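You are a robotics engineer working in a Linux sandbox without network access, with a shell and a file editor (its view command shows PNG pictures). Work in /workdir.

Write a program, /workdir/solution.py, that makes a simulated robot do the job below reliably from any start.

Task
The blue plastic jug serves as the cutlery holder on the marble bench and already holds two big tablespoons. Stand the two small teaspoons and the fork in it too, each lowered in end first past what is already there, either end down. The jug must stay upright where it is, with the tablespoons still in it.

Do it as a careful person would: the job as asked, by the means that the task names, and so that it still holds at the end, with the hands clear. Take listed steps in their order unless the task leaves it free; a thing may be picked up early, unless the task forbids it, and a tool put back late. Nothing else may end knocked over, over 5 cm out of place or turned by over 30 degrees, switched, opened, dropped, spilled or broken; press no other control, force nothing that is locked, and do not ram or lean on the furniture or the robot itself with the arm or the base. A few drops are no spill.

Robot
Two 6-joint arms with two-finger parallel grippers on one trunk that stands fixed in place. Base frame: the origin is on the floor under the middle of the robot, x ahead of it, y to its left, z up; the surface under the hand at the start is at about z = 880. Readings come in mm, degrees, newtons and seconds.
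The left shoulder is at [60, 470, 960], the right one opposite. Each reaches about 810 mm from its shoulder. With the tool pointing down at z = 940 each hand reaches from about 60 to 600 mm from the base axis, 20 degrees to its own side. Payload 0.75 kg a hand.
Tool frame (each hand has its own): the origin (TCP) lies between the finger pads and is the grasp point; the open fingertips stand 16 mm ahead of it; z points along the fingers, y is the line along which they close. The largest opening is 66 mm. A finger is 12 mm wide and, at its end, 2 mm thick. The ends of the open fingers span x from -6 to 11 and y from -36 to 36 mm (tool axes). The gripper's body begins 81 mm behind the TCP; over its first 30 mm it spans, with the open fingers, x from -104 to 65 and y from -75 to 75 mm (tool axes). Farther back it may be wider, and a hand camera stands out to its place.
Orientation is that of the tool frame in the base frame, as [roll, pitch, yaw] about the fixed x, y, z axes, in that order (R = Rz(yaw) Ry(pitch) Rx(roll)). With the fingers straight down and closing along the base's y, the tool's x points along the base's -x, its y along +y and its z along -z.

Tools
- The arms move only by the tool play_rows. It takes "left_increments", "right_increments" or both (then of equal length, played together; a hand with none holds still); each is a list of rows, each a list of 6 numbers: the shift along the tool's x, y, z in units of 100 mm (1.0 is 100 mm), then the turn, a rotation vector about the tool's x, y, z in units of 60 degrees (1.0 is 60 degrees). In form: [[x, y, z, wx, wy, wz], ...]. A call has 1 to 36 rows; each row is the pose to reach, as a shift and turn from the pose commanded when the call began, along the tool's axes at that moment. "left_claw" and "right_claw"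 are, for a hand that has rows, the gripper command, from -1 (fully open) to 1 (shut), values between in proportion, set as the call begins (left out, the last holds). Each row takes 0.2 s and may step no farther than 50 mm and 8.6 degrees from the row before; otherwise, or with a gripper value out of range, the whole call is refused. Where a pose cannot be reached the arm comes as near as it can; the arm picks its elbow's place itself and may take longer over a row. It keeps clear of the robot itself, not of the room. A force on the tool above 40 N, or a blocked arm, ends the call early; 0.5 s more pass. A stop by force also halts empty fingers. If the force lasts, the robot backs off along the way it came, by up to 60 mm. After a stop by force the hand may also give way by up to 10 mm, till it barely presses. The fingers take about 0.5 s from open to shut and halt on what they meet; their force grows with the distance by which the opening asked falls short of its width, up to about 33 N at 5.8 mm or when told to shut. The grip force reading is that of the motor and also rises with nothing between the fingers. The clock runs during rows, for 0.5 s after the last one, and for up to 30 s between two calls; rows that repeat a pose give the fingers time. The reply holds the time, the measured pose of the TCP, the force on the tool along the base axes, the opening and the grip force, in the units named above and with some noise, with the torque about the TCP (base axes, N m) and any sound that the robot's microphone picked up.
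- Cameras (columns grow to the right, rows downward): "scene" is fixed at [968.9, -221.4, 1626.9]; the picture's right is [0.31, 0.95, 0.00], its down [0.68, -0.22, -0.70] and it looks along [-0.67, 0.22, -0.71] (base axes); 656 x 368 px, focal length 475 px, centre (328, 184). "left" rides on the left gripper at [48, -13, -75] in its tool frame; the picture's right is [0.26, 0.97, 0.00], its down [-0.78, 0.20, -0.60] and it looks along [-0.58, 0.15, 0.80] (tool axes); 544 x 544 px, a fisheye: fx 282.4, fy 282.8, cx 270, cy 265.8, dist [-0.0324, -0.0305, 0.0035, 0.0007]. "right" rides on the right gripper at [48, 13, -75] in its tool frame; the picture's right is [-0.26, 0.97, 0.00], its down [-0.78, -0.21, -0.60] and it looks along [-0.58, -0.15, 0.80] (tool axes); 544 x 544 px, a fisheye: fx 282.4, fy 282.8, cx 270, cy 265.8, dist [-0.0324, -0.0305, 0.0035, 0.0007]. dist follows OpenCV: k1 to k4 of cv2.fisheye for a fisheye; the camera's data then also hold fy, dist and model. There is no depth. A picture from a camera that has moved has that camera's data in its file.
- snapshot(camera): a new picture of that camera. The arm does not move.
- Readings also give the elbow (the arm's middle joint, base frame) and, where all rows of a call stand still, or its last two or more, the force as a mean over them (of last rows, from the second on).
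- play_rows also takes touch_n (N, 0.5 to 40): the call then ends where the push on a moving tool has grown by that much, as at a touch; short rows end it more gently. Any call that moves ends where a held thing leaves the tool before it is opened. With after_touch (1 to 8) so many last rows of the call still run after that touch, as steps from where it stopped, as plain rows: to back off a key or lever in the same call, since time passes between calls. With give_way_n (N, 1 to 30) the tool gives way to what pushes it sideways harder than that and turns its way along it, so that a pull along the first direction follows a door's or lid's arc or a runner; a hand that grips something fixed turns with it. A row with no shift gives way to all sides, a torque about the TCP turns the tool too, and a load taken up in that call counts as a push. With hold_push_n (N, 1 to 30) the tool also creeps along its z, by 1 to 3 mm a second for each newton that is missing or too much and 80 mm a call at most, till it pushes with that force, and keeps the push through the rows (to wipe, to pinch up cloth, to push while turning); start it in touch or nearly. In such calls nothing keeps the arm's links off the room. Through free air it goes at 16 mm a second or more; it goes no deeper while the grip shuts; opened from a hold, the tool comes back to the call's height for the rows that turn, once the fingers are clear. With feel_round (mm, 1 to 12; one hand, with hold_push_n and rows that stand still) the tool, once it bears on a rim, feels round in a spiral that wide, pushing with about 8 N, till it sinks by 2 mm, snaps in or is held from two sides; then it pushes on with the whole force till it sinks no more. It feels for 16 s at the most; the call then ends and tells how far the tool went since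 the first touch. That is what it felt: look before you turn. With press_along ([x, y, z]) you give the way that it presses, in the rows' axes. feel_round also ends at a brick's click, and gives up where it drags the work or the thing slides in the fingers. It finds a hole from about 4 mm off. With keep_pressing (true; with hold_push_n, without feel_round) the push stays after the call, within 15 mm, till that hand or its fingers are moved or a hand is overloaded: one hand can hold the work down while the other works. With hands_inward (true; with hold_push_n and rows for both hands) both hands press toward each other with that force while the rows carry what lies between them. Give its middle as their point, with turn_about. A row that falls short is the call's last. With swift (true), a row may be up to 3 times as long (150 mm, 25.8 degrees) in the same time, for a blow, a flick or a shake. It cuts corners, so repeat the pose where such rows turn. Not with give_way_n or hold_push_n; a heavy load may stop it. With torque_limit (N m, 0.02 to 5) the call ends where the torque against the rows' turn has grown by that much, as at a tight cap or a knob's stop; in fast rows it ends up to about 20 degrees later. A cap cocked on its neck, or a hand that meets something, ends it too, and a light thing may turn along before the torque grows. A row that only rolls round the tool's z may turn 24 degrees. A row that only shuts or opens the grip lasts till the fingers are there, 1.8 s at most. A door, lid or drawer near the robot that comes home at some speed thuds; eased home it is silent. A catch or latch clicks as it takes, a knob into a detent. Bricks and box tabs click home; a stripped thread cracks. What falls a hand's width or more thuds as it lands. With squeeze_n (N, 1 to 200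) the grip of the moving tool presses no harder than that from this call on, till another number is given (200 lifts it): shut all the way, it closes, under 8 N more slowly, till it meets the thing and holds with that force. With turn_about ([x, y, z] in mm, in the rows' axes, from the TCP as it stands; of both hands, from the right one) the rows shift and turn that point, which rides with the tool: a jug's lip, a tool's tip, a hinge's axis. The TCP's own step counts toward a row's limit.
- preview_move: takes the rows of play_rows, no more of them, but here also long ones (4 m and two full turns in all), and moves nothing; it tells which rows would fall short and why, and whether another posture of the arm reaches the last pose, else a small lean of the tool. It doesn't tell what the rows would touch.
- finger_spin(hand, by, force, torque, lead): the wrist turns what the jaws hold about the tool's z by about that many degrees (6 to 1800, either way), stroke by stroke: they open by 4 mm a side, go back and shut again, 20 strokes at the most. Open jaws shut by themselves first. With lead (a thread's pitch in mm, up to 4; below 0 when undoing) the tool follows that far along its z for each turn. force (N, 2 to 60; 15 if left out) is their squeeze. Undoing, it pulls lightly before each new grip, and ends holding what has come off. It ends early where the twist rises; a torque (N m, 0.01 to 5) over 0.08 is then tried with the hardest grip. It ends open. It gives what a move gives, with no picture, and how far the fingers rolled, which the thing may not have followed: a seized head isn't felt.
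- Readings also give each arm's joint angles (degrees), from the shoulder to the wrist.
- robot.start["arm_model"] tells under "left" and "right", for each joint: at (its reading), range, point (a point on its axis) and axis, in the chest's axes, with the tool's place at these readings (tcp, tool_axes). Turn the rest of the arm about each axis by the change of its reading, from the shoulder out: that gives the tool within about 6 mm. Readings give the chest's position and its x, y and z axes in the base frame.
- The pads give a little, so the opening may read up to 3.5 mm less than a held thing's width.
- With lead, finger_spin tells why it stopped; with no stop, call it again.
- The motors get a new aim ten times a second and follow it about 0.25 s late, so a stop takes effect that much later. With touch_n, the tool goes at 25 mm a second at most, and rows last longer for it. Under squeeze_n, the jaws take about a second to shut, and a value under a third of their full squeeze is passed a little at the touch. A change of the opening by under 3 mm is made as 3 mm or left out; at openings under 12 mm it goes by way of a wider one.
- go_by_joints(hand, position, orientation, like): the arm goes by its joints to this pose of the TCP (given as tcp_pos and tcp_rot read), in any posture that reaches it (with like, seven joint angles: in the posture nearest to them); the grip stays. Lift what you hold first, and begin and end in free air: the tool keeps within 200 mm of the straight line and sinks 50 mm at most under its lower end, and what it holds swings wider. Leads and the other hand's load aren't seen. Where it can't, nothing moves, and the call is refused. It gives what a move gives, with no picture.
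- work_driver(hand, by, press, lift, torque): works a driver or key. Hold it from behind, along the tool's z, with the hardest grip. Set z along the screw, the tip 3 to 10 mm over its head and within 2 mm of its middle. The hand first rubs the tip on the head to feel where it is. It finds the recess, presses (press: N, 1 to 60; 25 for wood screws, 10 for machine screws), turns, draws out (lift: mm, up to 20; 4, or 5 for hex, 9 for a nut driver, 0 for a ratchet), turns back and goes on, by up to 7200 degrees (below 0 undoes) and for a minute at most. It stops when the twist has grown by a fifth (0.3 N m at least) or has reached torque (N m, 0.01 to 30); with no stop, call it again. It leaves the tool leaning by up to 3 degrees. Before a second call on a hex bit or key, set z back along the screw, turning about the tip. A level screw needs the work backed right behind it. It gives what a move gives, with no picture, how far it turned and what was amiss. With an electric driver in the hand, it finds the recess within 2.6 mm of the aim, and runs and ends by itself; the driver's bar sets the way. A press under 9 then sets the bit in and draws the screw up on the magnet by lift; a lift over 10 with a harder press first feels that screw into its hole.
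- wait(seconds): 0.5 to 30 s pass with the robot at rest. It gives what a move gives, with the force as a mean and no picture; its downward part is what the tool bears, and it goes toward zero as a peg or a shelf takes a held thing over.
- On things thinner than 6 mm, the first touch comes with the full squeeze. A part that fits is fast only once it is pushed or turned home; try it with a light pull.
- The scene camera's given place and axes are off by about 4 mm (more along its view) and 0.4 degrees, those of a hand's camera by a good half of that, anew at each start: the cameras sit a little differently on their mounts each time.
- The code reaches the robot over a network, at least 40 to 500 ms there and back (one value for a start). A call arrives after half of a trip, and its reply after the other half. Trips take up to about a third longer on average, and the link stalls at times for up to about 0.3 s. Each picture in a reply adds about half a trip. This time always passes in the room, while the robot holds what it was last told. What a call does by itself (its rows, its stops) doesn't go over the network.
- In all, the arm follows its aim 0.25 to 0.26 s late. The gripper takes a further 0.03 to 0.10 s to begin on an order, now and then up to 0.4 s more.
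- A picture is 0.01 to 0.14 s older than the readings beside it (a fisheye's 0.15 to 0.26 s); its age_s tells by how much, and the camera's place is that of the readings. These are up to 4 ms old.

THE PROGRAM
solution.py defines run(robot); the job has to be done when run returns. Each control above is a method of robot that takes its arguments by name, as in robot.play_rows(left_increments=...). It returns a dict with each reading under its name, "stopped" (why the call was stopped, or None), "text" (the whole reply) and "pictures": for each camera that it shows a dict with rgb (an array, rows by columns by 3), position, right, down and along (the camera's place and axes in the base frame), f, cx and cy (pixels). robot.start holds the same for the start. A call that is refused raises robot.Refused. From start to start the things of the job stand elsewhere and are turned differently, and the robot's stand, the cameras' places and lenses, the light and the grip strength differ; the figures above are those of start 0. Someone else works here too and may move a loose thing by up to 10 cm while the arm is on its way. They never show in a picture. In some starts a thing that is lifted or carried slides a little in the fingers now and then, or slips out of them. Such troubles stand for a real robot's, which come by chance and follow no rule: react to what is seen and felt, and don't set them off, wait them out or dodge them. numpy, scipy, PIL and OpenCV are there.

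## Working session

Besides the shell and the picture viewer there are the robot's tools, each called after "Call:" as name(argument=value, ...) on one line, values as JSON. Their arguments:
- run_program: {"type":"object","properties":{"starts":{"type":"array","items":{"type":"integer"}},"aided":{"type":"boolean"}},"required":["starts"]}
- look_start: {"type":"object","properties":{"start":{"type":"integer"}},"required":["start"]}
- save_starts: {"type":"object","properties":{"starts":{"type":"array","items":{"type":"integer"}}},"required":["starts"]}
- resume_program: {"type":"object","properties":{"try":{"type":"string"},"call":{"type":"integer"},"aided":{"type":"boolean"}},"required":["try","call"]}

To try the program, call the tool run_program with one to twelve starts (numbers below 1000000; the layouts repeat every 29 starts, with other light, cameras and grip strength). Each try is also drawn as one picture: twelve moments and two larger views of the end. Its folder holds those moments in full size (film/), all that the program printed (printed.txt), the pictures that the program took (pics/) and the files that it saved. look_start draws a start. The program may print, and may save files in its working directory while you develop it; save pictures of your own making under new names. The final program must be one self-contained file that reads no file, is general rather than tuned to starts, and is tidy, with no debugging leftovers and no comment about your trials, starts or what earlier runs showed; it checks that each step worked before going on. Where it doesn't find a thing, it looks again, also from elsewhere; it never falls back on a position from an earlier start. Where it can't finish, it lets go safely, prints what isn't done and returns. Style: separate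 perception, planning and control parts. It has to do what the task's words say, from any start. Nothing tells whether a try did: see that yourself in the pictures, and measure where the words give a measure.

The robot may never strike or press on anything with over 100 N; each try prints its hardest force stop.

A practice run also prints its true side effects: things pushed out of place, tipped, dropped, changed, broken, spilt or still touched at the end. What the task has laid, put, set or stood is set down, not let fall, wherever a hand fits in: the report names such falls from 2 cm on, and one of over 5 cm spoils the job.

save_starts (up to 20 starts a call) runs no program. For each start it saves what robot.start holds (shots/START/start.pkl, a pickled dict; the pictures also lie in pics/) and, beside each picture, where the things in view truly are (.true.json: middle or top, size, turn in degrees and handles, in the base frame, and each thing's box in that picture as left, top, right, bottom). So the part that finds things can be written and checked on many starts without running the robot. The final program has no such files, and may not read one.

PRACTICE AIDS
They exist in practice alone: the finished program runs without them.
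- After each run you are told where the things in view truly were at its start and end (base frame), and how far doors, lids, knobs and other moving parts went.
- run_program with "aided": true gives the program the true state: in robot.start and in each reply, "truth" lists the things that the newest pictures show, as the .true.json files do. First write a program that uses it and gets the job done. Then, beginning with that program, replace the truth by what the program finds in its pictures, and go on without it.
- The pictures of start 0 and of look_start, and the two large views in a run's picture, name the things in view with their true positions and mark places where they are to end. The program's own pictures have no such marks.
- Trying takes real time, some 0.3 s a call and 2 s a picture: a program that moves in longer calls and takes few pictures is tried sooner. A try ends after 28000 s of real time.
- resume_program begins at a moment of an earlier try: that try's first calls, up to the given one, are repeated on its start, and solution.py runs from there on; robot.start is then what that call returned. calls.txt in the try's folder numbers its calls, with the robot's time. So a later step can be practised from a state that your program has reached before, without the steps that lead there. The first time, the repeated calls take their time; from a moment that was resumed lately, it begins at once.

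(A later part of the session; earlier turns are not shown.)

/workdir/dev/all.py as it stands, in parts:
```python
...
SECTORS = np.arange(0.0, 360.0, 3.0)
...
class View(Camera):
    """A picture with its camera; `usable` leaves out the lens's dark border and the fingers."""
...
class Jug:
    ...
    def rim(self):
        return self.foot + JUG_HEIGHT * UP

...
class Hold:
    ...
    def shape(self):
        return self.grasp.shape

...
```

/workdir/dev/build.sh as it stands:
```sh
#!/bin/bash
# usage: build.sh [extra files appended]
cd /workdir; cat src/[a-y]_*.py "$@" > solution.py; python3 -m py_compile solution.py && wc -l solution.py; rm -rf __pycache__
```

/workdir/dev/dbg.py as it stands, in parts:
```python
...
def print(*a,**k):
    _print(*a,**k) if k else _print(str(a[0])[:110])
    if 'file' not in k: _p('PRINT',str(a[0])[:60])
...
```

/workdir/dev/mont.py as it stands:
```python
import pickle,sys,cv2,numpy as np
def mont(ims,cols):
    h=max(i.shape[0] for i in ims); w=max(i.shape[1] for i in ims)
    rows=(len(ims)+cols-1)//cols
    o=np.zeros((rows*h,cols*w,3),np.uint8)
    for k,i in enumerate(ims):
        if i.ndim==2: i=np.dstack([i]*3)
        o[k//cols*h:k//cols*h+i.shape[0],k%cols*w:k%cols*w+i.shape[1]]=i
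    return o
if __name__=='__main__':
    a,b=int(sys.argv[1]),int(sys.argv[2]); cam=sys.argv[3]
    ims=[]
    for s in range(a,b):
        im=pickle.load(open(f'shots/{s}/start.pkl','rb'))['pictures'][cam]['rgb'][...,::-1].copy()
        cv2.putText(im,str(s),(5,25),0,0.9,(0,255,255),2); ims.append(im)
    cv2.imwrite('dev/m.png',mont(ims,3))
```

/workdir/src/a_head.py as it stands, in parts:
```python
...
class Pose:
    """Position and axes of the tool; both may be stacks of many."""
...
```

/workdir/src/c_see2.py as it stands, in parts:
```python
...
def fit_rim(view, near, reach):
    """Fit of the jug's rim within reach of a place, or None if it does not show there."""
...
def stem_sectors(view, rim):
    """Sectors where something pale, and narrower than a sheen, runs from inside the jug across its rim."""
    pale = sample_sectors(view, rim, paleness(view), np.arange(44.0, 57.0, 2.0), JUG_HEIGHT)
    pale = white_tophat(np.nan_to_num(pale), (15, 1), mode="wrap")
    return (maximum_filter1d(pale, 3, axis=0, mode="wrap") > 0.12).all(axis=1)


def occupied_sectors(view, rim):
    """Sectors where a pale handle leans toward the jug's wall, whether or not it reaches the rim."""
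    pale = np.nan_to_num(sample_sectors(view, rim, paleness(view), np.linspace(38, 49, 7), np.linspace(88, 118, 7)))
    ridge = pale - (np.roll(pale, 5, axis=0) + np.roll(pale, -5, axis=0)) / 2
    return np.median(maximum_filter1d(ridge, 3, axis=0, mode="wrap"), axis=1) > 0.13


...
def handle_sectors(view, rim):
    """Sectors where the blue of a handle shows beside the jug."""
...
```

View /workdir/runs/035_start114/film.png

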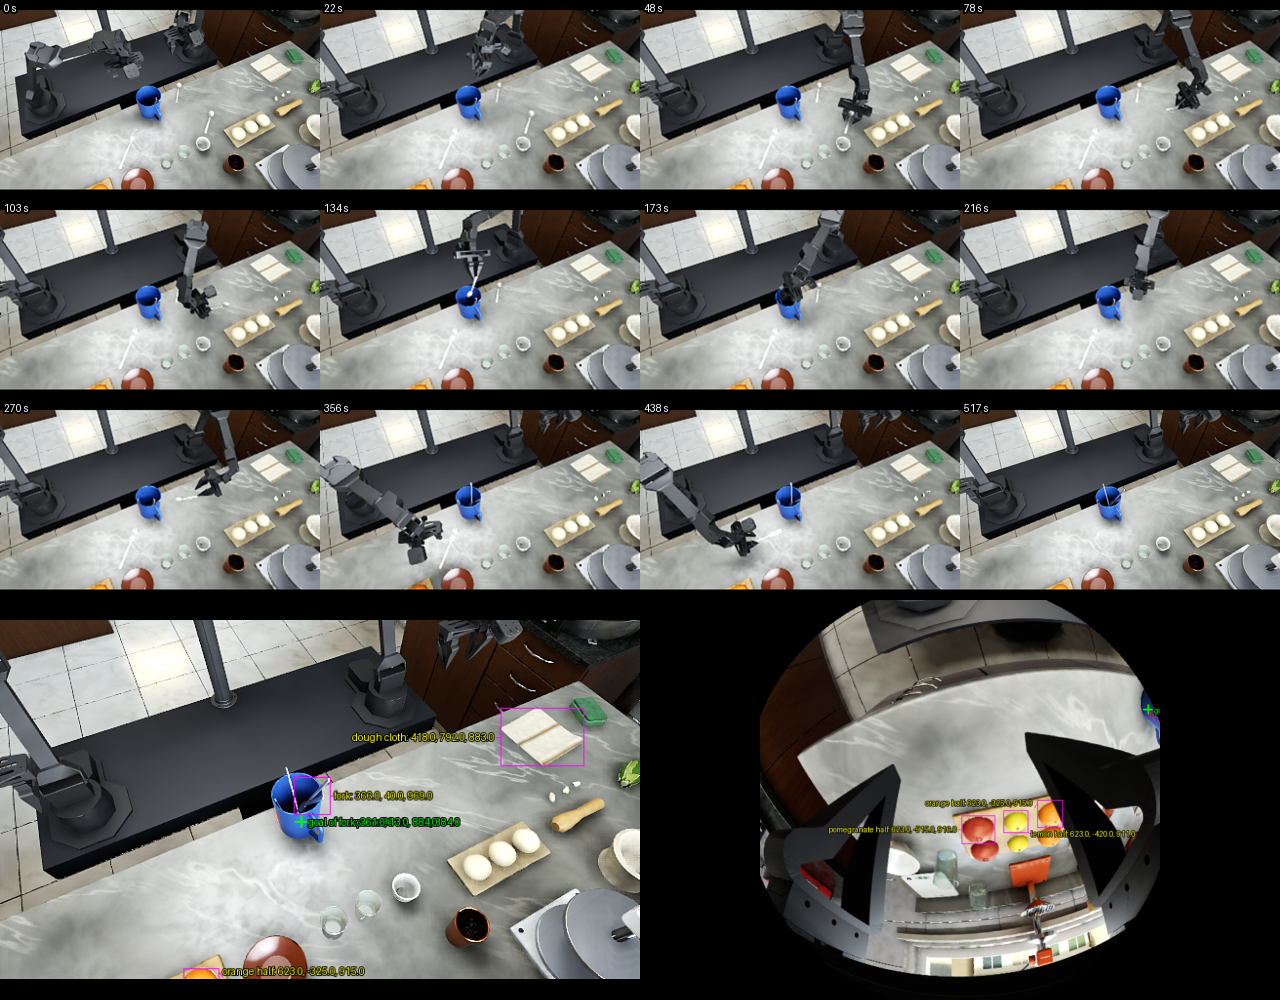

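View /workdir/runs/035_start116/film.png

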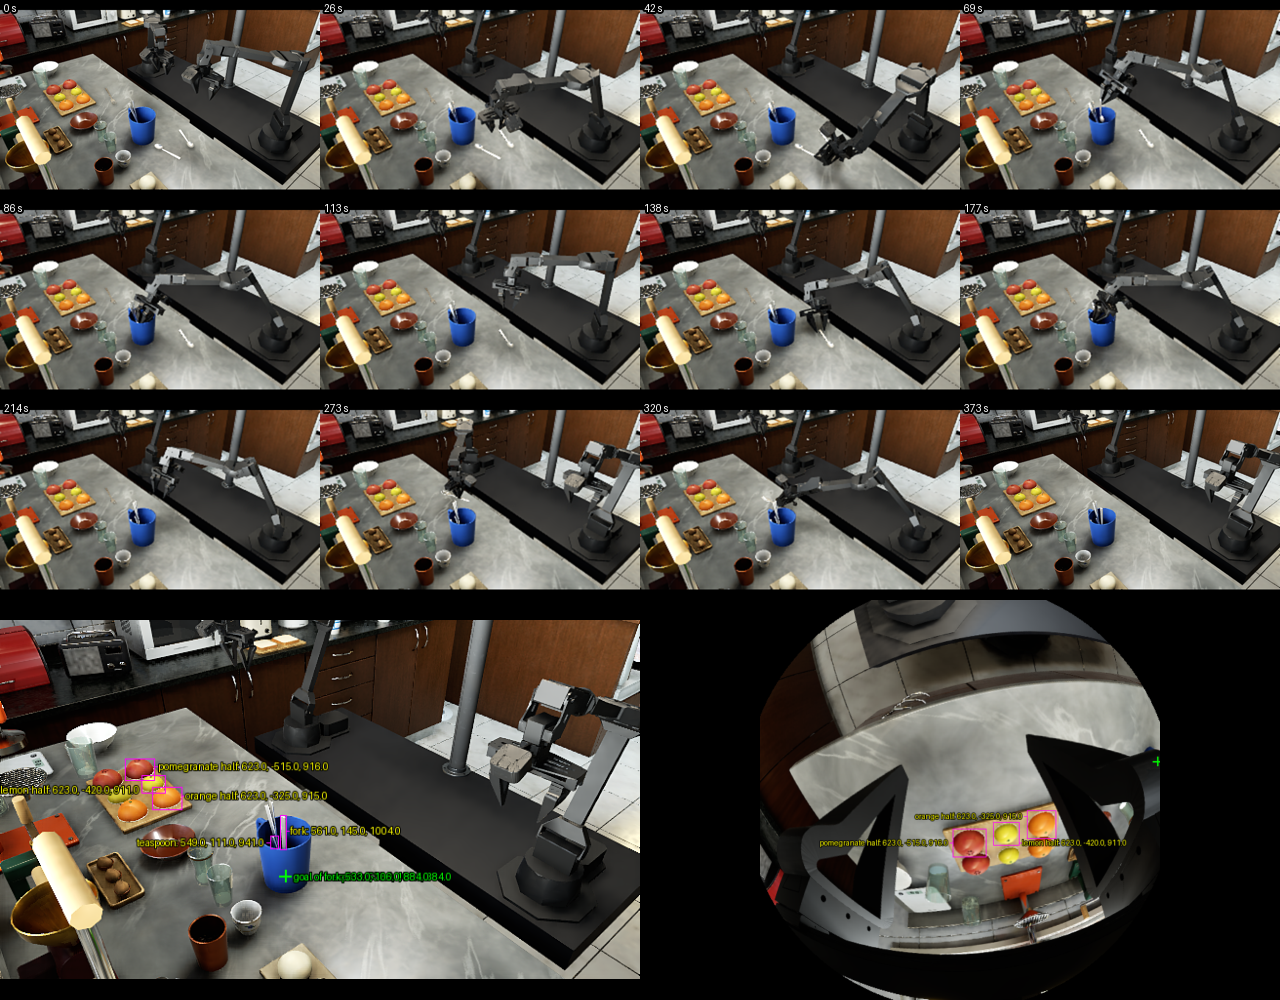

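```bash
cd /workdir; ls runs/035_start114 runs/035_start114/pics | head -100; cat dev/show.py
```

```text
runs/035_start114:
calls.txt
film
film.png
pics
printed.txt
solution.py

runs/035_start114/pics:
000_left.json
000_left.png
000_right.json
000_right.png
000_scene.json
000_scene.png
009_scene.json
009_scene.png
012_left.json
012_left.png
014_left.json
014_left.png
018_left.json
018_left.png
020_left.json
020_left.png
064_left.json
064_left.png
068_left.json
068_left.png
070_left.json
070_left.png
096_left.json
096_left.png
099_left.json
099_left.png
104_left.json
104_left.png
106_left.json
106_left.png
108_left.json
108_left.png
111_left.json
111_left.png
137_left.json
137_left.png
139_left.json
139_left.png
143_left.json
143_left.png
145_left.json
145_left.png
184_left.json
184_left.png
189_left.json
189_left.png
191_left.json
191_left.png
211_left.json
211_left.png
213_left.json
213_left.png
216_left.json
216_left.png
218_left.json
218_left.png
220_left.json
220_left.png
222_left.json
222_left.png
249_left.json
249_left.png
254_right.json
254_right.png
258_right.json
258_right.png
260_right.json
260_right.png
296_right.json
296_right.png
299_right.json
299_right.png
301_right.json
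301_right.png
320_right.json
320_right.png
323_right.json
323_right.png
324_right.json
324_right.png
326_right.json
326_right.png
328_right.json
328_right.png
330_right.json
330_right.png
344_right.json
344_right.png
346_scene.json
346_scene.png
348_left.json
import pickle,sys,cv2,numpy as np,glob
sys.path.insert(0,'/workdir/dev')
from mont import mont
ims=[]; crop=False
for a in sys.argv[1:]:
    if a=='crop': crop=True; continue
    if '_' in a: name=a; log=pickle.load(open(f'/workdir/runs/{a}/log.pkl','rb')); continue
    l=log[int(a)]; im=l['pic']['rgb'][...,::-1].copy()
    if im.shape[1]>544: im=cv2.resize(im,None,fx=400/656,fy=400/656,interpolation=cv2.INTER_AREA)
    elif crop: im=cv2.resize(im[0:300,122:422],(400,400),interpolation=cv2.INTER_CUBIC)
    else: im=cv2.resize(im,(400,400),interpolation=cv2.INTER_AREA)
    cv2.putText(im,f"{name[4:]} #{a} {l.get('tag','')}",(5,18),0,.5,(0,255,255),1); ims.append(im)
cv2.imwrite('/workdir/dev/m.png',mont(ims,min(4,len(ims))))
```

```bash
cd /workdir; cat > dev/pics.py <<'E'
import sys,cv2,numpy as np,glob,os
sys.path.insert(0,'/workdir/dev')
from mont import mont
ims=[]; crop=False
for a in sys.argv[1:]:
    if a=='crop': crop=True; continue
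    if a=='full': crop=False; continue
    if '_' in a: name=a; continue
    f=glob.glob(f'/workdir/runs/{name}/pics/{int(a):03d}_*.png')[0]; im=cv2.imread(f)
    if im.shape[1]>544: im=cv2.resize(im,None,fx=400/656,fy=400/656,interpolation=cv2.INTER_AREA)
    elif crop: im=cv2.resize(im[20:320,122:422],(400,400),interpolation=cv2.INTER_CUBIC)
    else: im=cv2.resize(im,(400,400),interpolation=cv2.INTER_AREA)
    cv2.putText(im,f"{name[4:]} {os.path.basename(f)}",(5,18),0,.5,(0,255,255),1); ims.append(im)
cv2.imwrite('/workdir/dev/m.png',mont(ims,min(4,len(ims))))
E
ls runs/035_start114/pics/*.png | xargs -n1 basename | tr '\n' ' '; echo;  ls runs/035_start116/pics/*.png | xargs -n1 basename | tr '\n' ' '; python3 dev/pics.py crop 035_start114 12 99 104 106 108 111 137 213 216 220 222 249
```

```text
000_left.png 000_right.png 000_scene.png 009_scene.png 012_left.png 014_left.png 018_left.png 020_left.png 064_left.png 068_left.png 070_left.png 096_left.png 099_left.png 104_left.png 106_left.png 108_left.png 111_left.png 137_left.png 139_left.png 143_left.png 145_left.png 184_left.png 189_left.png 191_left.png 211_left.png 213_left.png 216_left.png 218_left.png 220_left.png 222_left.png 249_left.png 254_right.png 258_right.png 260_right.png 296_right.png 299_right.png 301_right.png 320_right.png 323_right.png 324_right.png 326_right.png 328_right.png 330_right.png 344_right.png 346_scene.png 348_left.png 350_left.png 
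000_left.png 000_right.png 000_scene.png 008_scene.png 011_left.png 013_left.png 019_left.png 022_left.png 043_left.png 045_left.png 047_left.png 050_left.png 052_left.png 054_left.png 078_left.png 081_left.png 084_left.png 086_left.png 092_left.png 094_left.png 118_left.png 120_left.png 122_left.png 125_left.png 127_left.png 129_left.png 151_left.png 154_left.png 156_left.png 158_left.png 161_left.png 163_left.png 168_right.png 172_right.png 174_right.png 211_right.png 217_left.png 219_left.png 236_left.png 238_left.png 239_left.png 241_left.png 243_left.png 245_left.png 259_left.png 262_scene.png 
```

View /workdir/dev/m.png

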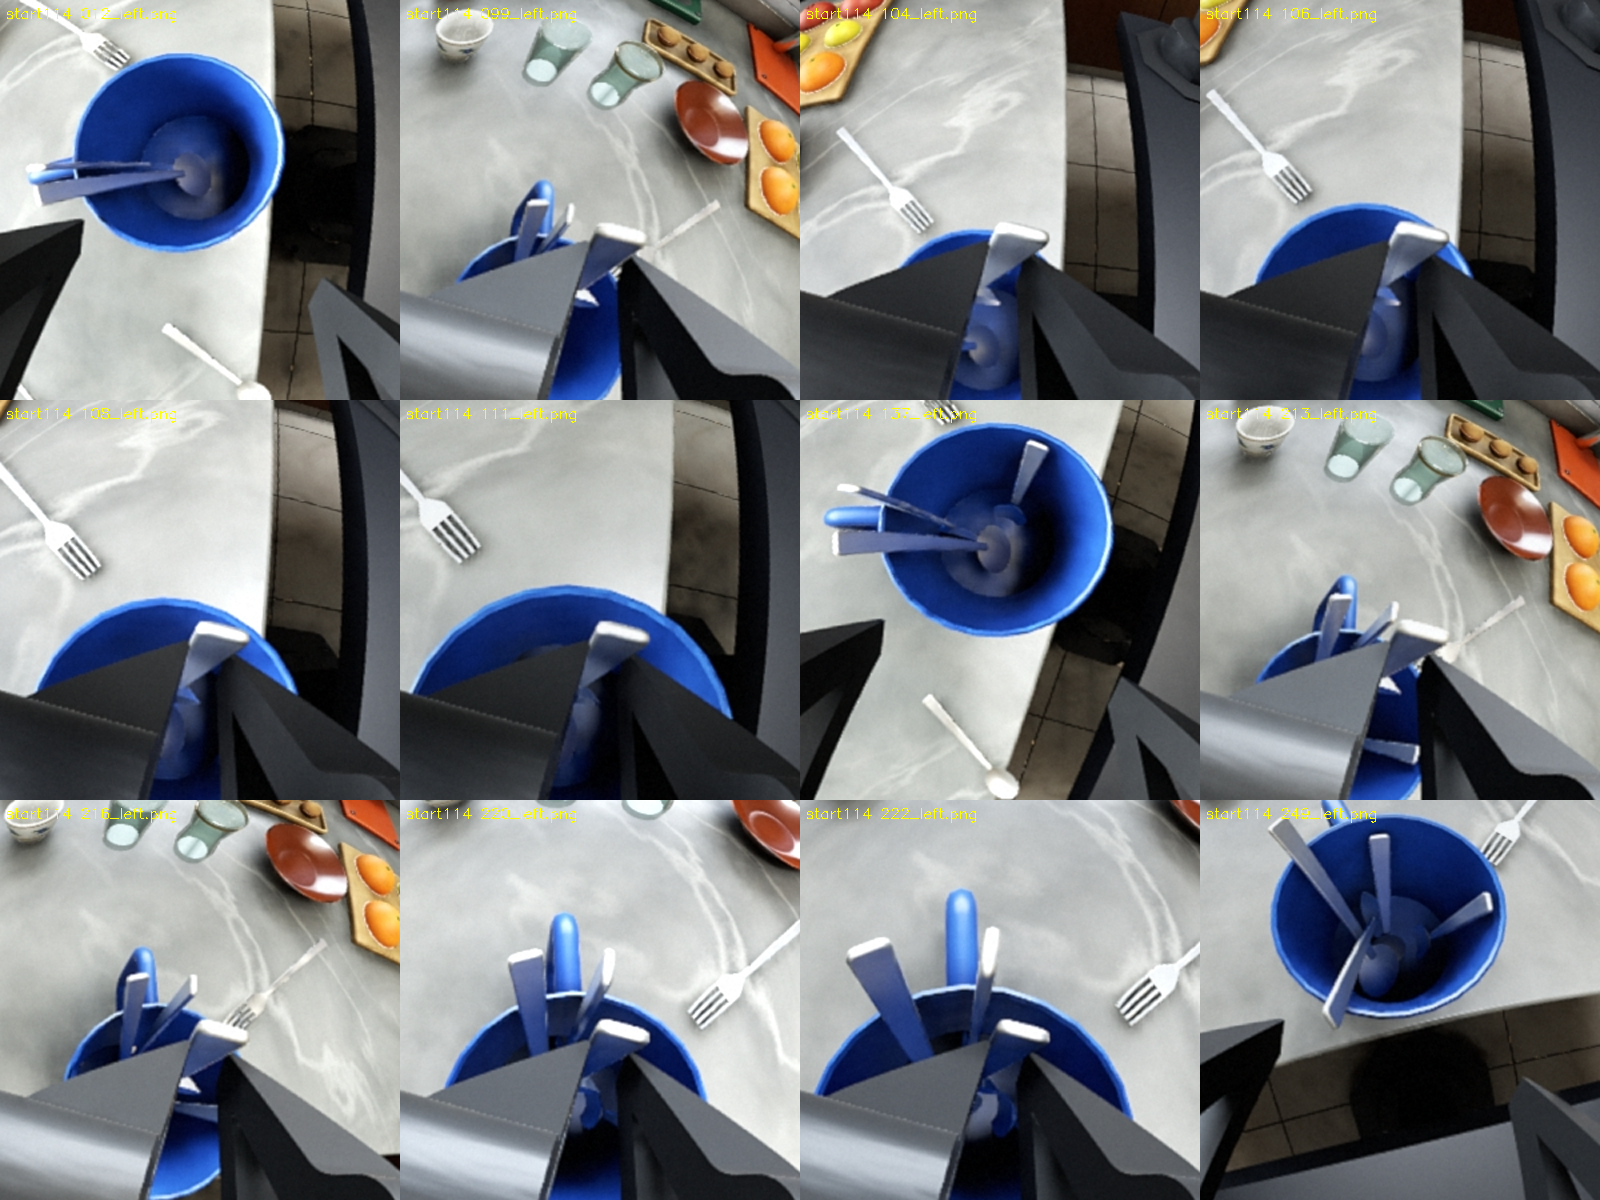

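```bash
cd /workdir; python3 dev/pics.py crop 035_start116 11 47 52 54 78 122 127 129 151 239 245 259
```

```text
(no output)
```

View /workdir/dev/m.png

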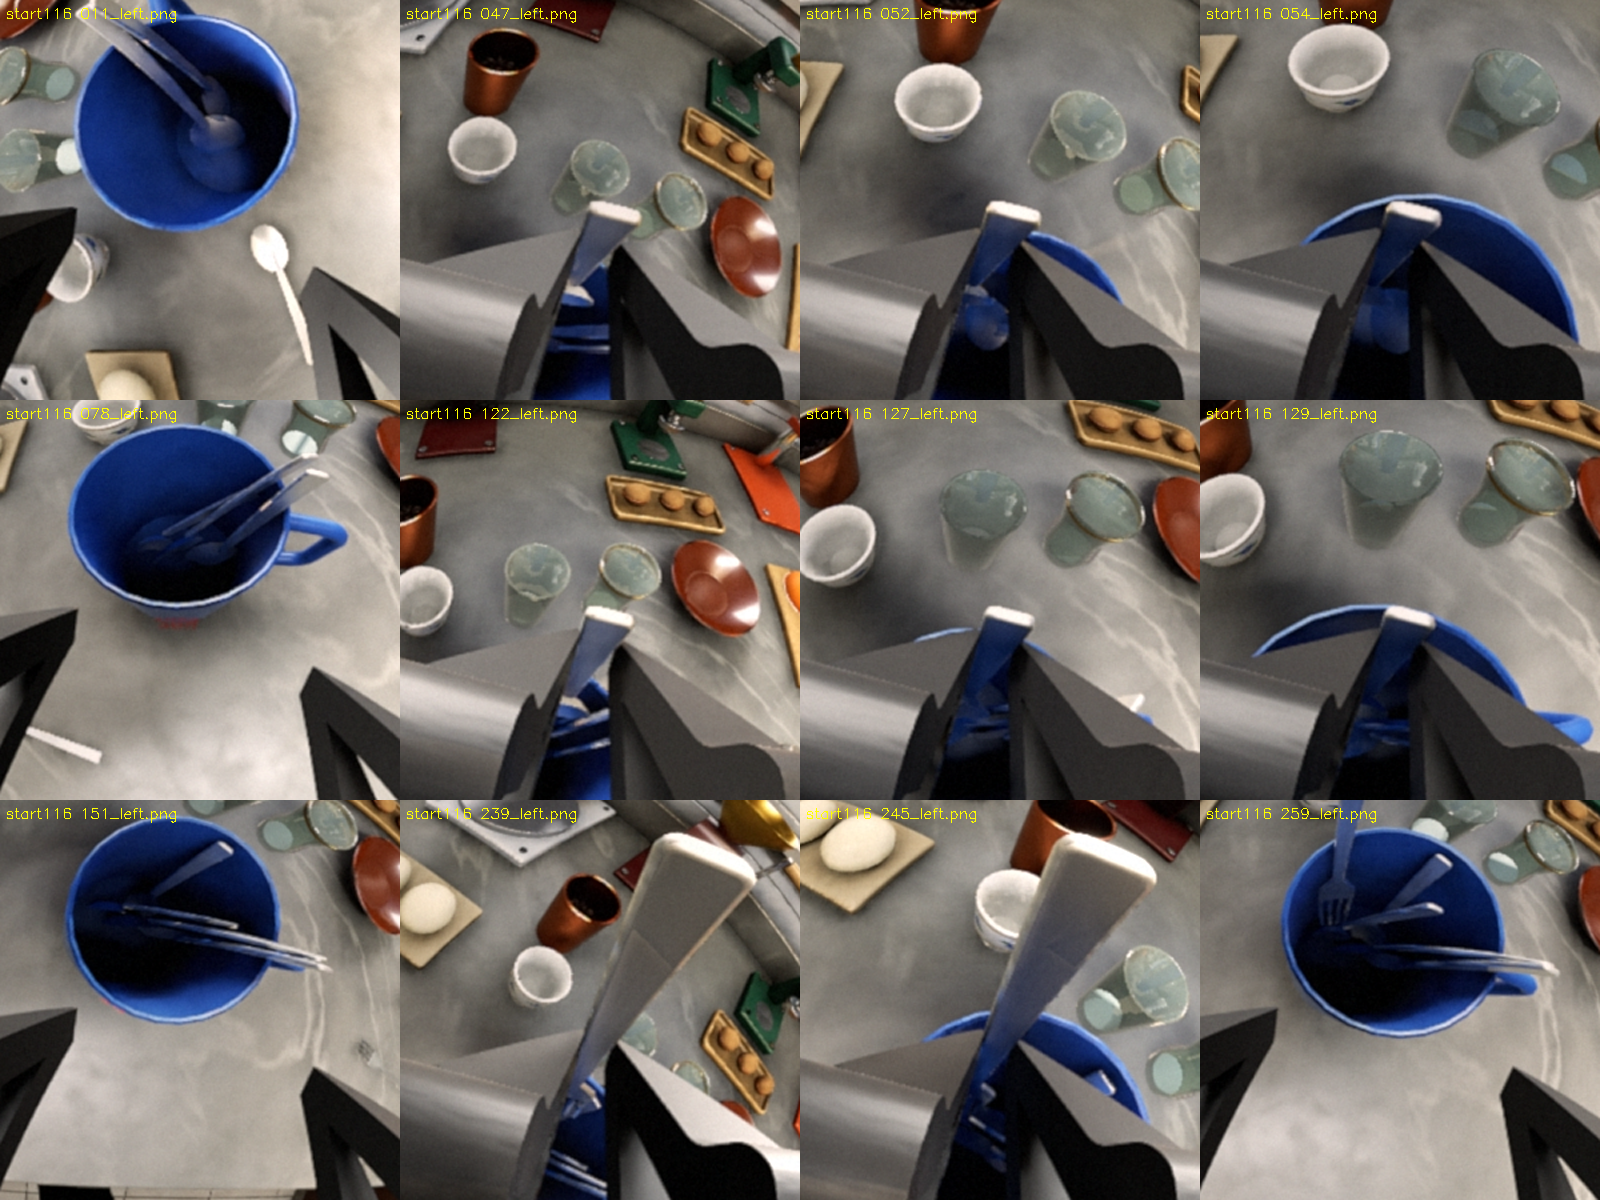

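```bash
cd /workdir; cp -r src /tmp/src_035; dev/build.sh dev/dbg.py; cat dev/tr.sh; ls dev; ls runs | sed 's/_start.*//' | uniq -c | tail -20; cat runs/035_start114/pics/012_left.json
```

```text
1856 solution.py
#!/bin/bash
# compact trace: tr.sh run [extra exclusion pattern]
cut -c1-190 /workdir/runs/$1/trace.txt | grep -v "find_pieces\|set_sectors\|track_piece\|mid #\|PRINT A\|new_side${2:+\|$2}" | sed 's/array(//g; s/, *\[[^[]*$//; s/  */ /g; s/\[ /[/g'
all.py
arm0.py
base.py
build.sh
cam.py
dbg.py
e1.py
e2.py
e3.py
e4.py
e5.py
e6.py
e7.py
e8.py
inject.py
kin.py
lib.py
m.png
m1.png
m2.png
m4.png
m6.png
mk_rel.py
mont.py
o1.txt
o2.txt
pics.py
score.pkl
score2.pkl
show.py
sub.py
sum.py
t_all.py
t_body.py
t_cal.py
t_desc.py
t_find.py
t_floor.py
t_force.py
t_g.py
t_held.py
t_jug.py
t_jug2.py
t_land.py
t_lean.py
t_mask.py
t_mask2.py
t_mask3.py
t_moved.py
t_nadir.py
t_nadir2.py
t_occ.py
t_occ2.py
t_occ3.py
t_occ4.py
t_one.py
t_over.py
t_over2.py
t_pair.py
t_parts.py
t_piv.py
t_plan.py
t_plan2.py
t_plan3.py
t_plan4.py
t_rect.py
t_rel.py
t_score.py
t_score2.py
t_score3.py
t_stem1.py
t_stem2.py
t_steps.py
t_tail.py
t_tail2.py
t_tail3.py
t_td.py
t_track.py
t_x.py
tr.sh
wave.sh
x1.py
x2.py
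      4 016
      4 017
      8 018
     10 019
     10 020
      8 021
     10 022
      2 023
      1 024
      1 025
      1 026
      1 027
      1 028
      2 029
      2 030
      2 031
      8 032
      3 033
      3 034
     10 035
{"position": [331.8, 46.5, 1208.1], "right": [-0.9977, 0.0011, -0.0682], "down": [-0.0245, 0.9271, 0.3739], "along": [0.0637, 0.3748, -0.9249], "f": 282.4, "cx": 270.0, "cy": 265.8, "fy": 282.8, "dist": [-0.0324, -0.0305, 0.0035, 0.0007], "model": "fisheye", "age_s": 0.249}
```

Call:
run_program(starts=[114,116], aided=true)

```text
start 114: the program ran to its end; ended at 523 s after 326 calls; force stops 0; side effects: none; picture: runs/036_start114/film.png
truly, at the start (base frame, mm): teaspoon middle [331.0, 198.0, 883.0], turned 54.0 degrees; teaspoon middle [553.0, 245.0, 883.0], turned 40.0 degrees; fork middle [494.0, -155.0, 884.0], turned 45.0 degrees; measuring jug middle [382.0, 18.0, 945.0], turned 6.0 degrees; tablespoon middle [384.0, 30.0, 964.0], turned -72.0 degrees; tablespoon middle [398.0, 23.0, 971.0], turned -3.0 degrees; tea glass middle [640.0, -39.0, 924.0], turned 90.0 degrees; arak glass middle [640.0, 41.0, 921.0], turned 90.0 degrees; coffee cup middle [640.0, 141.0, 906.0], turned 90.0 degrees; clay dish middle [660.0, -177.0, 899.0], turned 90.0 degrees
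truly, at the end (base frame, mm): jug top [358.0, 15.0, 884.0], turned 6.0 degrees; teaspoon middle [332.0, -11.0, 945.0], turned -32.0 degrees; fork middle [346.0, 56.0, 978.0], turned -162.0 degrees; pomegranate half middle [623.0, -515.0, 916.0], turned 90.0 degrees; lemon half middle [623.0, -420.0, 911.0], turned 90.0 degrees; orange half middle [623.0, -325.0, 915.0], turned 90.0 degrees; dough cloth middle [418.0, 792.0, 883.0], its own corners [[328.0, 871.0, 881.0], [328.0, 864.0, 883.0], [333.0, 865.0, 884.0], [339.0, 868.0, 886.0]], 27% lying open
truly, parts that move: dough press ram slides from 0 (shut) to 86 (open) mm: -0 at the start, -0 to -0 on the way, -0 at the end; left bowl cupboard door turns from 0 (shut) to 100 (open) degrees: 0 at the start, 0 to 0 on the way, 0 at the end
A teaspoon stands in the jug.
A teaspoon stands in the jug.
A fork stands in the jug.
All three are in the jug.

start 116: the program ran to its end; ended at 381 s after 243 calls; force stops 0; side effects: spoon was pushed out of place; bench spoon was pushed out of place; picture: runs/036_start116/film.png
truly, at the start (base frame, mm): teaspoon middle [385.0, 223.0, 883.0], turned -17.0 degrees; teaspoon middle [501.0, 239.0, 883.0], turned -164.0 degrees; fork middle [479.0, -293.0, 884.0], turned -13.0 degrees; measuring jug middle [530.0, 75.0, 945.0], turned -88.0 degrees; tablespoon middle [533.0, 58.0, 971.0], turned -98.0 degrees; tablespoon middle [542.0, 72.0, 964.0], turned -167.0 degrees; dough ball middle [670.0, 325.0, 909.0], turned 90.0 degrees; coffee cup middle [680.0, 180.0, 906.0], turned 90.0 degrees; dough ball middle [670.0, 400.0, 909.0], turned 90.0 degrees; dough board middle [670.0, 400.0, 886.0], turned -90.0 degrees; tea glass middle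 [680.0, 0.0, 924.0], turned 90.0 degrees; arak glass middle [680.0, 80.0, 921.0], turned 90.0 degrees
truly, at the end (base frame, mm): teaspoon middle [559.0, 110.0, 943.0], turned 71.0 degrees; jug top [532.0, 106.0, 884.0], turned -84.0 degrees; teaspoon middle [555.0, 96.0, 937.0], turned 45.0 degrees; fork middle [558.0, 142.0, 979.0], turned 122.0 degrees; pomegranate half middle [623.0, -515.0, 916.0], turned 90.0 degrees; lemon half middle [623.0, -420.0, 911.0], turned 90.0 degrees
truly, parts that move: dough press ram slides from 0 (shut) to 86 (open) mm: -0 at the start, -0 to -0 on the way, -0 at the end
A teaspoon was let go in the jug but does not show; looking for it round the jug.
A teaspoon stands in the jug.
A fork stands in the jug.
All three are in the jug.
```

```bash
cd /workdir; grep -h "set_sectors\|placed\|in jug\|find_pivot\|held\|new_side\|plan_move" runs/036_start114/trace.txt | cut -c1-200 | grep -v "held.*model.*jug \[" ; echo; dev/tr.sh 036_start116; grep set_sectors runs/036_start116/trace.txt | head -1
```

```text
[   22] set_sectors stems [6, 12, 18, 24, 30] handle [6.] 
[   22]    in jug tablespoon r30 side30 z964 [884.0, 1045.0] tilt117
[   22]    in jug tablespoon r41 side11 z971 [880.0, 1061.0] tilt95
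[   25] plan_move left c10.1 from65 lean15 spin180 roll0 t(500,340,75)0.00 
[   92] plan_move left c7.4 from19 lean48.0 spin0.0 roll0.0  
[  142] find_pivot #12 0 
[  172] placed [-13.8 -11.6   4. ] side 220.0 swing [-13.2  -9.    0. ] c6.0
[  172] set_sectors stems [6, 12, 18, 24, 30] handle [6.] 
[  180]    in jug teaspoon r36 side226 z945 [882.0, 1008.0] tilt79
[  180]    in jug tablespoon r30 side30 z964 [884.0, 1045.0] tilt117
[  180]    in jug tablespoon r41 side11 z971 [880.0, 1061.0] tilt95
[  180] new_side 222.0 
[  183] plan_move left c9.2 from49 lean0 spin180 roll0 t(380,220,-90)0.00 
[  247] plan_move left c5.7 from19 lean48.0 spin0.0 roll0.0  
[  303] find_pivot #29 -2 
[  331] placed [  4.7 -26.6   4. ] side 280.0 swing [-13.3  -8.9   0. ] c6.1
[  331] set_sectors stems [6, 12, 18, 24, 30] handle [6.] 
[  338]    in jug teaspoon r40 side302 z946 [884.0, 1008.0] tilt81
[  338]    in jug teaspoon r36 side226 z945 [882.0, 1008.0] tilt79
[  338]    in jug tablespoon r30 side30 z964 [884.0, 1045.0] tilt117
[  338]    in jug tablespoon r41 side11 z971 [880.0, 1061.0] tilt95
[  338] new_side 300.0 
[  338] placed [  4.7 -26.6   4. ] side 300.0 swing [-13.3  -8.9   0. ] c6.1
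[  338] set_sectors stems [6, 12, 18, 24, 30] handle [6.] 
[  347] plan_move right c7.0 from73 lean0 spin0 roll0 f(470,-290,75)0.00 
[  412] plan_move right c2.3 from68 lean37.0 spin0.0 roll0.0  
[  456] find_pivot #46 0 
[  490] placed [-8.9 24.4  4. ] side 110.0 swing [13.7 -8.3  0. ] c2.3
[  490] set_sectors stems [6, 12, 18, 24, 30] handle [6.] 
[  498]    in jug teaspoon r40 side302 z946 [884.0, 1008.0] tilt81
[  498]    in jug teaspoon r37 side225 z945 [882.0, 1008.0] tilt79
[  498]    in jug fork r43 side106 z978 [883.0, 1073.0] tilt78
[  498]    in jug tablespoon r25 side32 z963 [878.0, 1048.0] tilt111
[  498]    in jug tablespoon r41 side11 z971 [880.0, 1061.0] tilt95
[  498] new_side 106.5 

[20] fit_rim #1 ([527.5, 93.8, 1010.2]), [-0.9, -7.3, 0.2])
[20] in jug tablespoon r30 side296 z964 [884.0, 1045.0] tilt117
[20] in jug tablespoon r41 side276 z971 [880.0, 1061.0] tilt95
[22] plan_move left c10.8 from19 lean48.0 spin0.0 roll0.0 
[50] touch_down err [0.8 0.8 1.1] from [0.8 -0.1 13.1]
[50] steps 1.7 2.6 2.2 2.6 1.6 1.1 -0.0 0.1 0.1 | F 6 6 6 6 5 6 7 9 11 7
[52] grip left 0.0 -> 10.2 F25.0 at [483.4 291.5 896.1] [-3.1, 0.8, 4.7] q[5. 20. 112. 66. 51. -119.] 
[54] held #5 w 10.2 model [496.2 244.5 925.6] true-model [3.8 -6.5 1.4] dyaw3 dtilt-3 [923.0, 931.0] jug []
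[61] fit_rim #6 ([535. , 97.5, 1013.5]), [7.5, 3.7, 3.5])
[64] held #7 w 9.9 model [555.7 116.4 1097. ] true-model [0.3 -0.4 -4. ] dyaw4 dtilt1 [1030.0, 1156.0] jug []
[64] find_pivot #8 3 
[66] rim #9 [533.3 104.7 1011.9] [-2.1 -0.2 0. ] 13/22
[68] rim #10 [532.7 104.8 1013.3] [-2.4 -0. 0. ] 12/19
[70] rim #11 [530.3 102.5 1011.5] [-2.7 0.9 0. ] 27/45
[71] rim #12 [530.7 102.2 1011.3] [-2.8 0.7 0.1] 38/53
[85] touch_down err [-0.8 1.2 2.9] from [0.5 -1. 16.4]
[85] steps 1.6 1.7 -0.2 2.5 2.3 0.3 2.0 1.8 1.6 0.1 0.1 -0.3 | F 7 7 6 6 6 4 5 4 6 6 7 7 -5
[86] held #13 w 9.9 model [560.3 123.5 954.2] true-model [-3.3 -0.5 -3.2] dyaw4 dtilt-2 [889.0, 1012.0] jug [529.0, 99.0]
[88] grip left 22.0 -> 21.9 F0.1 at [555.4 123.8 1008.2] [-20.0, 16.8, -7.4] q[41. 37. 50. -19. 72. -137.] 
[88] placed [20.7 17.4 4. ] side 40.0 swing [-10. -12.5 0. ] c12.6
[94] fit_rim #14 ([536.5, 102.5, 1009.2]), [9. , 8.8, -0.8])
[94] in jug teaspoon r23 side337 z938 [878.0, 998.0] tilt90
[94] in jug tablespoon r40 side279 z971 [880.0, 1061.0] tilt90
[94] in jug tablespoon r29 side304 z965 [877.0, 1054.0] tilt98
[107] plan_move left c8.8 from19 lean43.0 spin0.0 roll0.0 
[140] touch_down err [0.8 -1.5 0.7] from [-0.9 1.3 11.7]
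[140] steps 1.9 1.7 1.4 2.2 0.9 2.0 1.0 -0.0 -0.0 -0.1 | F 1 2 4 4 4 6 4 8 9 11 5
[142] grip left 0.0 -> 10.2 F24.7 at [371.8 171. 897.8] [-7.7, 13.0, 4.3] q[58. 38. 75. -33. 98. 131.] 
[144] held #20 w 10.2 model [389.3 215.6 925.6] true-model [-1.3 8.4 -0.6] dyaw4 dtilt-3 [922.0, 929.0] jug []
[159] fit_rim #21 ([536.7, 99.7, 1013. ]), [0.3, -2.8, 3. ])
[162] held #22 w 10.2 model [556.4 104.8 1098.5] true-model [1.6 -1.8 -5.5] dyaw3 dtilt3 [1029.0, 1156.0] jug []
[162] find_pivot #23 3 
[164] rim #24 [537.8 106.9 1011.7] [-2. 0.4 -0. ] 18/26
[166] rim #25 [535.2 106. 1012.6] [-2.5 1.4 -0. ] 11/19
[168] rim #26 [534.9 104.9 1011.1] [-2.6 1.4 0. ] 24/43
[170] rim #27 [535.3 105.2 1010.9] [-2.5 1.2 0.1] 34/48
[188] touch_down err [-0.9 -2.3 0.8] from [1.4 -1.7 33.2]
[188] steps 6.1 2.2 1.4 2.4 2.8 2.5 2.4 2.6 0.4 0.7 2.4 3.2 2.8 -0.1 0.4 0.2 -0.0 | F 8 4 7 7 7 6 6 6 6 4 6 5 5 5 5 7 6 -3
[190] held #28 w 9.9 model [565.9 92. 946.4] true-model [-5.9 1. -1.4] dyaw3 dtilt-5 [885.0, 1005.0] jug [532.0, 103.0]
[192] grip left 22.0 -> 21.9 F0.1 at [562.4 90.7 994.1] [-4.2, 2.9, 2.8] q[41. 40. 48. -14. 65. -157.] 
[192] placed [16.9 -6.2 4. ] side 340.0 swing [-9.8 -12.7 0. ] c9.3
[198] fit_rim #29 ([536.1, 102.9, 1009.1]), [-0.4, 0.3, -0.9])
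[198] in jug teaspoon r25 side348 z945 [883.0, 1007.0] tilt76
[198] in jug teaspoon r25 side337 z938 [879.0, 997.0] tilt77
[198] in jug tablespoon r27 side255 z965 [877.0, 1053.0] tilt96
[198] in jug tablespoon r41 side245 z971 [883.0, 1059.0] tilt78
[237] plan_move right c15.4 from73 lean0 spin180 roll0 f(410,-140,-75)0.00 
[260] touch_down err [-0.1 -1.2 9.1] from [0. -1.4 15.1]
[260] steps 2.9 1.4 1.4 0.2 -0.0 0.1 -0.0 | F 6 5 6 10 14 18 20 12
[262] grip right 0.0 -> 7.8 F25.2 at [479.6 -322.2 895.7] [1.3, -0.8, 9.0] q[21. 22. 92. -4. 65. 125.] 
[264] held #38 w 7.8 model [487.9 -291.9 922.7] true-model [-0.9 1.9 0.3] dyaw-1 dtilt-4 [919.0, 928.0] jug [532.0, 103.0]
[291] touch_down err [1.8 0.1 -1.9] from [0.3 -1. 13.7]
[291] steps 2.2 0.9 1.9 2.1 2.3 1.3 1.5 3.2 0.1 0.1 0.1 -0.1 | F 7 7 6 4 6 5 7 7 6 11 14 14 6
[292] grip right 22.0 -> 20.4 F0.0 at [402.7 -113.8 894.5] [-2.2, -1.7, 11.8] q[46. 32. 76. 0. 72. -58.] 
[299] plan_move left c10.6 from68 lean48.0 spin0.0 roll0.0 
[329] touch_down err [-0.3 -0.7 6.7] from [-0.6 0.4 14.5]
[329] steps 1.6 2.4 1.9 1.6 0.1 0.2 -0.0 | F 2 4 6 6 6 9 9 7
[331] grip left 0.0 -> 7.8 F24.8 at [404.6 -113.9 896.5] [8.5, -7.2, 5.7] q[55. 45. 64. 34. 30. -48.] 
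[333] held #42 w 7.8 model [405.5 -144.5 899.8] true-model [0.5 -0.5 3.2] dyaw2 dtilt-2 [898.0, 908.0] jug []
[339] fit_rim #43 ([537.9, 103. , 1012.2]), [1.8, 0.1, 2.2])
[342] held #44 w 7.5 model [533.7 147.7 1123.9] true-model [0.3 3.3 4.1] dyaw3 dtilt3 [1034.0, 1222.0] jug []
[342] find_pivot #45 0 
[342] rim #46 [533.3 109. 1011.2] [-2.2 -1. 0. ] 10/19
[345] rim #47 [537.3 112.5 1009.7] [-0.8 -2.2 0. ] 6/16
[347] rim #48 [530.6 107.5 1010.9] [-2.6 0. -0. ] 13/23
[348] rim #49 [531.8 105. 1011.6] [-3.5 -0.4 0.1] 29/48
[362] touch_down err [-0.2 0.1 -4.1] from [-1.1 1. 15.4]
[362] steps 1.9 0.9 -0.2 2.5 -0.1 2.8 1.6 3.9 0.4 1.0 1.4 3.4 | F 6 6 6 3 5 2 5 4 5 6 3 5 5
[363] held #50 w 7.5 model [549.8 138.7 976.1] true-model [1.2 1.3 3.9] dyaw4 dtilt4 [884.0, 1077.0] jug [532.0, 103.0]
[365] grip left 22.0 -> 22.5 F0.1 at [539. 135.8 1010.2] [8.7, -9.5, -0.7] q[45. 34. 56. -32. 74. -110.] 
[365] placed [11. 19.1 4. ] side 60.0 swing [-9.8 -12.7 0. ] c10.6
[372] fit_rim #51 ([539.6, 107.2, 1009.2]), [3.5, 4.3, -0.8])
[372] in jug teaspoon r27 side8 z943 [881.0, 1006.0] tilt76
[372] in jug teaspoon r25 side337 z937 [879.0, 995.0] tilt74
[372] in jug fork r44 side54 z979 [883.0, 1075.0] tilt82
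[372] in jug tablespoon r29 side172 z964 [876.0, 1052.0] tilt89
[372] in jug tablespoon r27 side246 z964 [877.0, 1052.0] tilt102
[381] calls 243
[   20] set_sectors stems [270, 276, 282, 288, 294] handle [267.] 
```

```bash
cd /workdir; cat dev/lib.py; cat dev/t_stem2.py; cat dev/t_plan.py; sed -n 1,30p runs/035_start114/calls.txt | cut -c1-200
```

```text
import glob,pickle,json,sys,time,os
os.environ['OMP_NUM_THREADS']='1'
src=''.join(open(f).read() for f in sorted(glob.glob('/workdir/src/[a-y]_*.py')))
import types
S=types.ModuleType('S'); sys.modules['S']=S
exec(compile(src,'/workdir/dev/all.py','exec'),S.__dict__); open('/workdir/dev/all.py','w').write(src)
from S import *
from mont import mont
np.set_printoptions(suppress=True,precision=1,linewidth=220)
cv2.setNumThreads(1)
def start(s):
    st=pickle.load(open(f'/workdir/shots/{s}/start.pkl','rb')); T={}
    for c in('scene','left','right'):
        for x in json.load(open(f'/workdir/shots/{s}/pics/000_{c}.true.json'))['things']: T[x['name']+str(x.get('centre'))]=x
    return st,list(T.values())
def pose_of(r,h): return Pose(np.array(r[h+'_tcp_pos'],float),Rotation.from_euler('xyz',r[h+'_tcp_rot'],degrees=True).as_matrix())
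def start_view(st,c): return View(st['pictures'][c]) if c=='scene' else View(st['pictures'][c],pose_of(st,c),66)
from lib import *
import re
from scipy.ndimage import white_tophat
def new(view,rim,size=13,th=.12):
    pale = sample_sectors(view, rim, paleness(view), np.arange(44.0, 57.0, 2.0), JUG_HEIGHT)
    pale = white_tophat(np.nan_to_num(pale), (size, 1), mode="wrap")
    return (maximum_filter1d(pale, 3, axis=0, mode="wrap") > th).all(axis=1)
def runs(m):
    if not m.any(): return '-'
    a=SECTORS[m&~np.roll(m,1)]; b=SECTORS[m&~np.roll(m,-1)]
    if b[0]<a[0]: b=np.roll(b,-1)
    return ' '.join(f'{x:.0f}-{y:.0f}' for x,y in zip(a,b))
for f in sorted(glob.glob('/workdir/runs/01[7-9]*/log.pkl'))+sorted(glob.glob('/workdir/runs/02*/log.pkl')):
    L=pickle.load(open(f,'rb')); l=L[1]; P=Pose(*l['pose']); v=View(l['pic'],P,l['width'])
    J=[x['top'] for x in l['truth'] or [] if x['name']=='jug']
    if not J: continue
    J=np.array(J[0])+[0,0,126]; rim=fit_rim(v,J,120)
    print(f[14:-8],[round(heading_of(np.array(t['centre'])-J)%360) for t in l['truth'] if t['name']=='tablespoon'],'old',runs(stem_sectors(v,rim)),'| new',runs(new(v,rim)),'| 17',runs(new(v,rim,17)),'| occ',runs(occupied_sectors(v,rim)))
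from lib import *
def setup(s):
    st,T=start(s); v=start_view(st,'scene'); room=Room(); foot=find_jug(v); room.jug=Jug(foot)
    J=[x for x in T if x['name']=='measuring jug']
    if not J: return None
    y=J[0]['yaw']; d=wrap(SECTORS-y); room.jug.set_sectors((d>-4)&(d<30),abs(d)<4)
    room.pieces=[Piece(TEASPOON if t['name']=='teaspoon' else FORK,np.r_[t['centre'][:2],884],t['yaw']+90) for t in T if t['name'] in('teaspoon','fork')]
    room.pieces.sort(key=lambda p:p.shape.length)
    room.take_in(v)
    # stand-in for hand views
    X=room.grid.points; cl=[t for t in T if t['name'] in('tea glass','arak glass','coffee cup')]
    if cl: room.votes[(X[...,0]<cl[0]['centre'][0]-65)&(X[...,0]>room.front_edge)]=1
    room.update_clutter()
    B={h:Body(Kinematics(st,h),np.array([48,13*(1 if h=='right' else -1),-75.])) for h in('left','right')}
    return room,B,y
if __name__=='__main__':
  for s in range(int(sys.argv[1]),int(sys.argv[2])):
    r=setup(s)
    if not r: continue
    room,B,y=r; out=f'{s:2d} e{room.front_edge:.0f}'; t0=time.time()
    for p in list(room.pieces):
        m=plan_move(B,room,p,[],Counter()); out+=' | '+p.shape.name[0]
        if m and m.spot:
            out+=f' R({m.hand[0]}{m.cost:.1f})'; room.pieces[[q is p for q in room.pieces].index(True)]=p=m.spot; m=plan_move(B,room,p,[p],Counter())
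        if not m or m.spot: out+=' NONE'; continue
        h=m.grasp.hold(); pl=plan_placing(B[m.hand],room,h); b=replace(B[m.hand],opening=19)
        q=b.kinematics.solve(pl.pose(h,room.jug.foot,0))
        out+=f' {m.hand[0]}{m.grasp.lean:.0f} c{m.cost:.1f}/{pl.cost:.1f} s{wrap(pl.side-y):4.0f} r{np.hypot(*pl.foot[:2]):.0f} w{np.linalg.norm(pl.swing):.0f} l{np.degrees(np.arccos(abs((pl.axes@h.axes)[2,0]))):.0f} g{b.clearance(q,room.things_distance):.0f} E{b.kinematics.solve(pl.pose(h,room.jug.foot,CHECKED_HEIGHTS))[:,2].min():.0f}'
        room.jug.add(pl.resting(p.shape,pl.side)); room.pieces=[q for q in room.pieces if q is not p]
    print(out,f'{time.time()-t0:.0f}s',flush=True)
1 1.6 s play_rows
2 2.5 s go_by_joints
3 4.2 s play_rows
4 5.2 s go_by_joints
5 9.3 s play_rows
6 12.0 s play_rows
7 12.2 s snapshot
8 21.7 s play_rows
9 21.9 s snapshot
10 25.1 s play_rows
11 25.3 s snapshot
12 30.2 s play_rows
13 31.7 s play_rows
14 31.9 s snapshot
15 34.2 s play_rows
16 34.4 s snapshot
17 36.5 s play_rows
18 37.9 s play_rows
19 39.1 s play_rows
20 40.2 s play_rows
21 41.3 s play_rows
22 42.5 s play_rows
23 43.6 s play_rows
24 44.7 s play_rows
25 46.0 s play_rows
26 47.1 s play_rows
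27 48.3 s play_rows
28 49.4 s play_rows
29 50.5 s play_rows
30 51.6 s play_rows
```

```bash
cd /workdir/dev; cat > t_stem3.py <<'E'
from lib import *
def pic_view(f):
    d=json.load(open(f[:-4]+'.json')); d['rgb']=cv2.imread(f)[...,::-1]
    s=1 if 'right' in f[-10:] else -1
    C=np.array([[-0.26*s,0.97,0],[-0.78,-0.205*s,-0.60],[-0.58,-0.15*s,0.80]]); u,_,vt=np.linalg.svd(C); C=u@vt
    A=np.array([d['right'],d['down'],d['along']]).T@C
    return View(d,Pose(np.array(d['position'])-A@[48,13*s,-75],A),66)
def runs(m):
    if not m.any(): return '-'
    if m.all(): return 'all'
    a=SECTORS[m&~np.roll(m,1)]; b=SECTORS[m&~np.roll(m,-1)]
    if b[0]<a[0]: b=np.roll(b,-1)
    return ' '.join(f'{x:.0f}-{y:.0f}' for x,y in zip(a,b))
if __name__=='__main__':
  for run,J,ns in (('035_start114',(358,15),(12,137,249,344)),('035_start116',(529,99),(11,78,151,259))):
    for n in ns:
        f=glob.glob(f'/workdir/runs/{run}/pics/{n:03d}_*.png')[0]; v=pic_view(f); rim=fit_rim(v,np.r_[J,1010.],120)
        print(run,n,rim.centre,'stems',runs(stem_sectors(v,rim)),'| handle',runs(handle_sectors(v,rim)),'| occ',runs(occupied_sectors(v,rim)))
E
python3 t_stem3.py
```

```text
035_start114 12 [ 361.2   26.9 1002.1] stems - | handle 6-6 | occ 3-30 120-129
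035_start114 137 [ 357.8   25.7 1006.9] stems 15-27 357-3 | handle 6-6 | occ 15-30 252-267 354-3
035_start114 249 [ 370.8   26.7 1007.8] stems 33-45 132-147 | handle 9-9 | occ 36-54 126-144 249-267 342-0
035_start114 344 [ 360.1    6.3 1009.6] stems 36-51 63-78 174-180 | handle 6-6 | occ 42-60 66-81 171-183 255-270 351-6
035_start116 11 [ 527.9   94.  1010.1] stems 270-294 | handle 267-267 | occ 264-273 282-300
035_start116 78 [ 537.9  103.6 1011.6] stems 267-276 282-294 | handle 270-270 | occ 264-279 294-306
035_start116 151 [ 538.4  106.3 1009. ] stems 261-273 | handle - | occ 261-285 336-354
035_start116 259 [ 540.5  108.3 1007.2] stems 48-54 255-270 | handle 27-27 267-267 | occ 45-57 258-276 333-351
```

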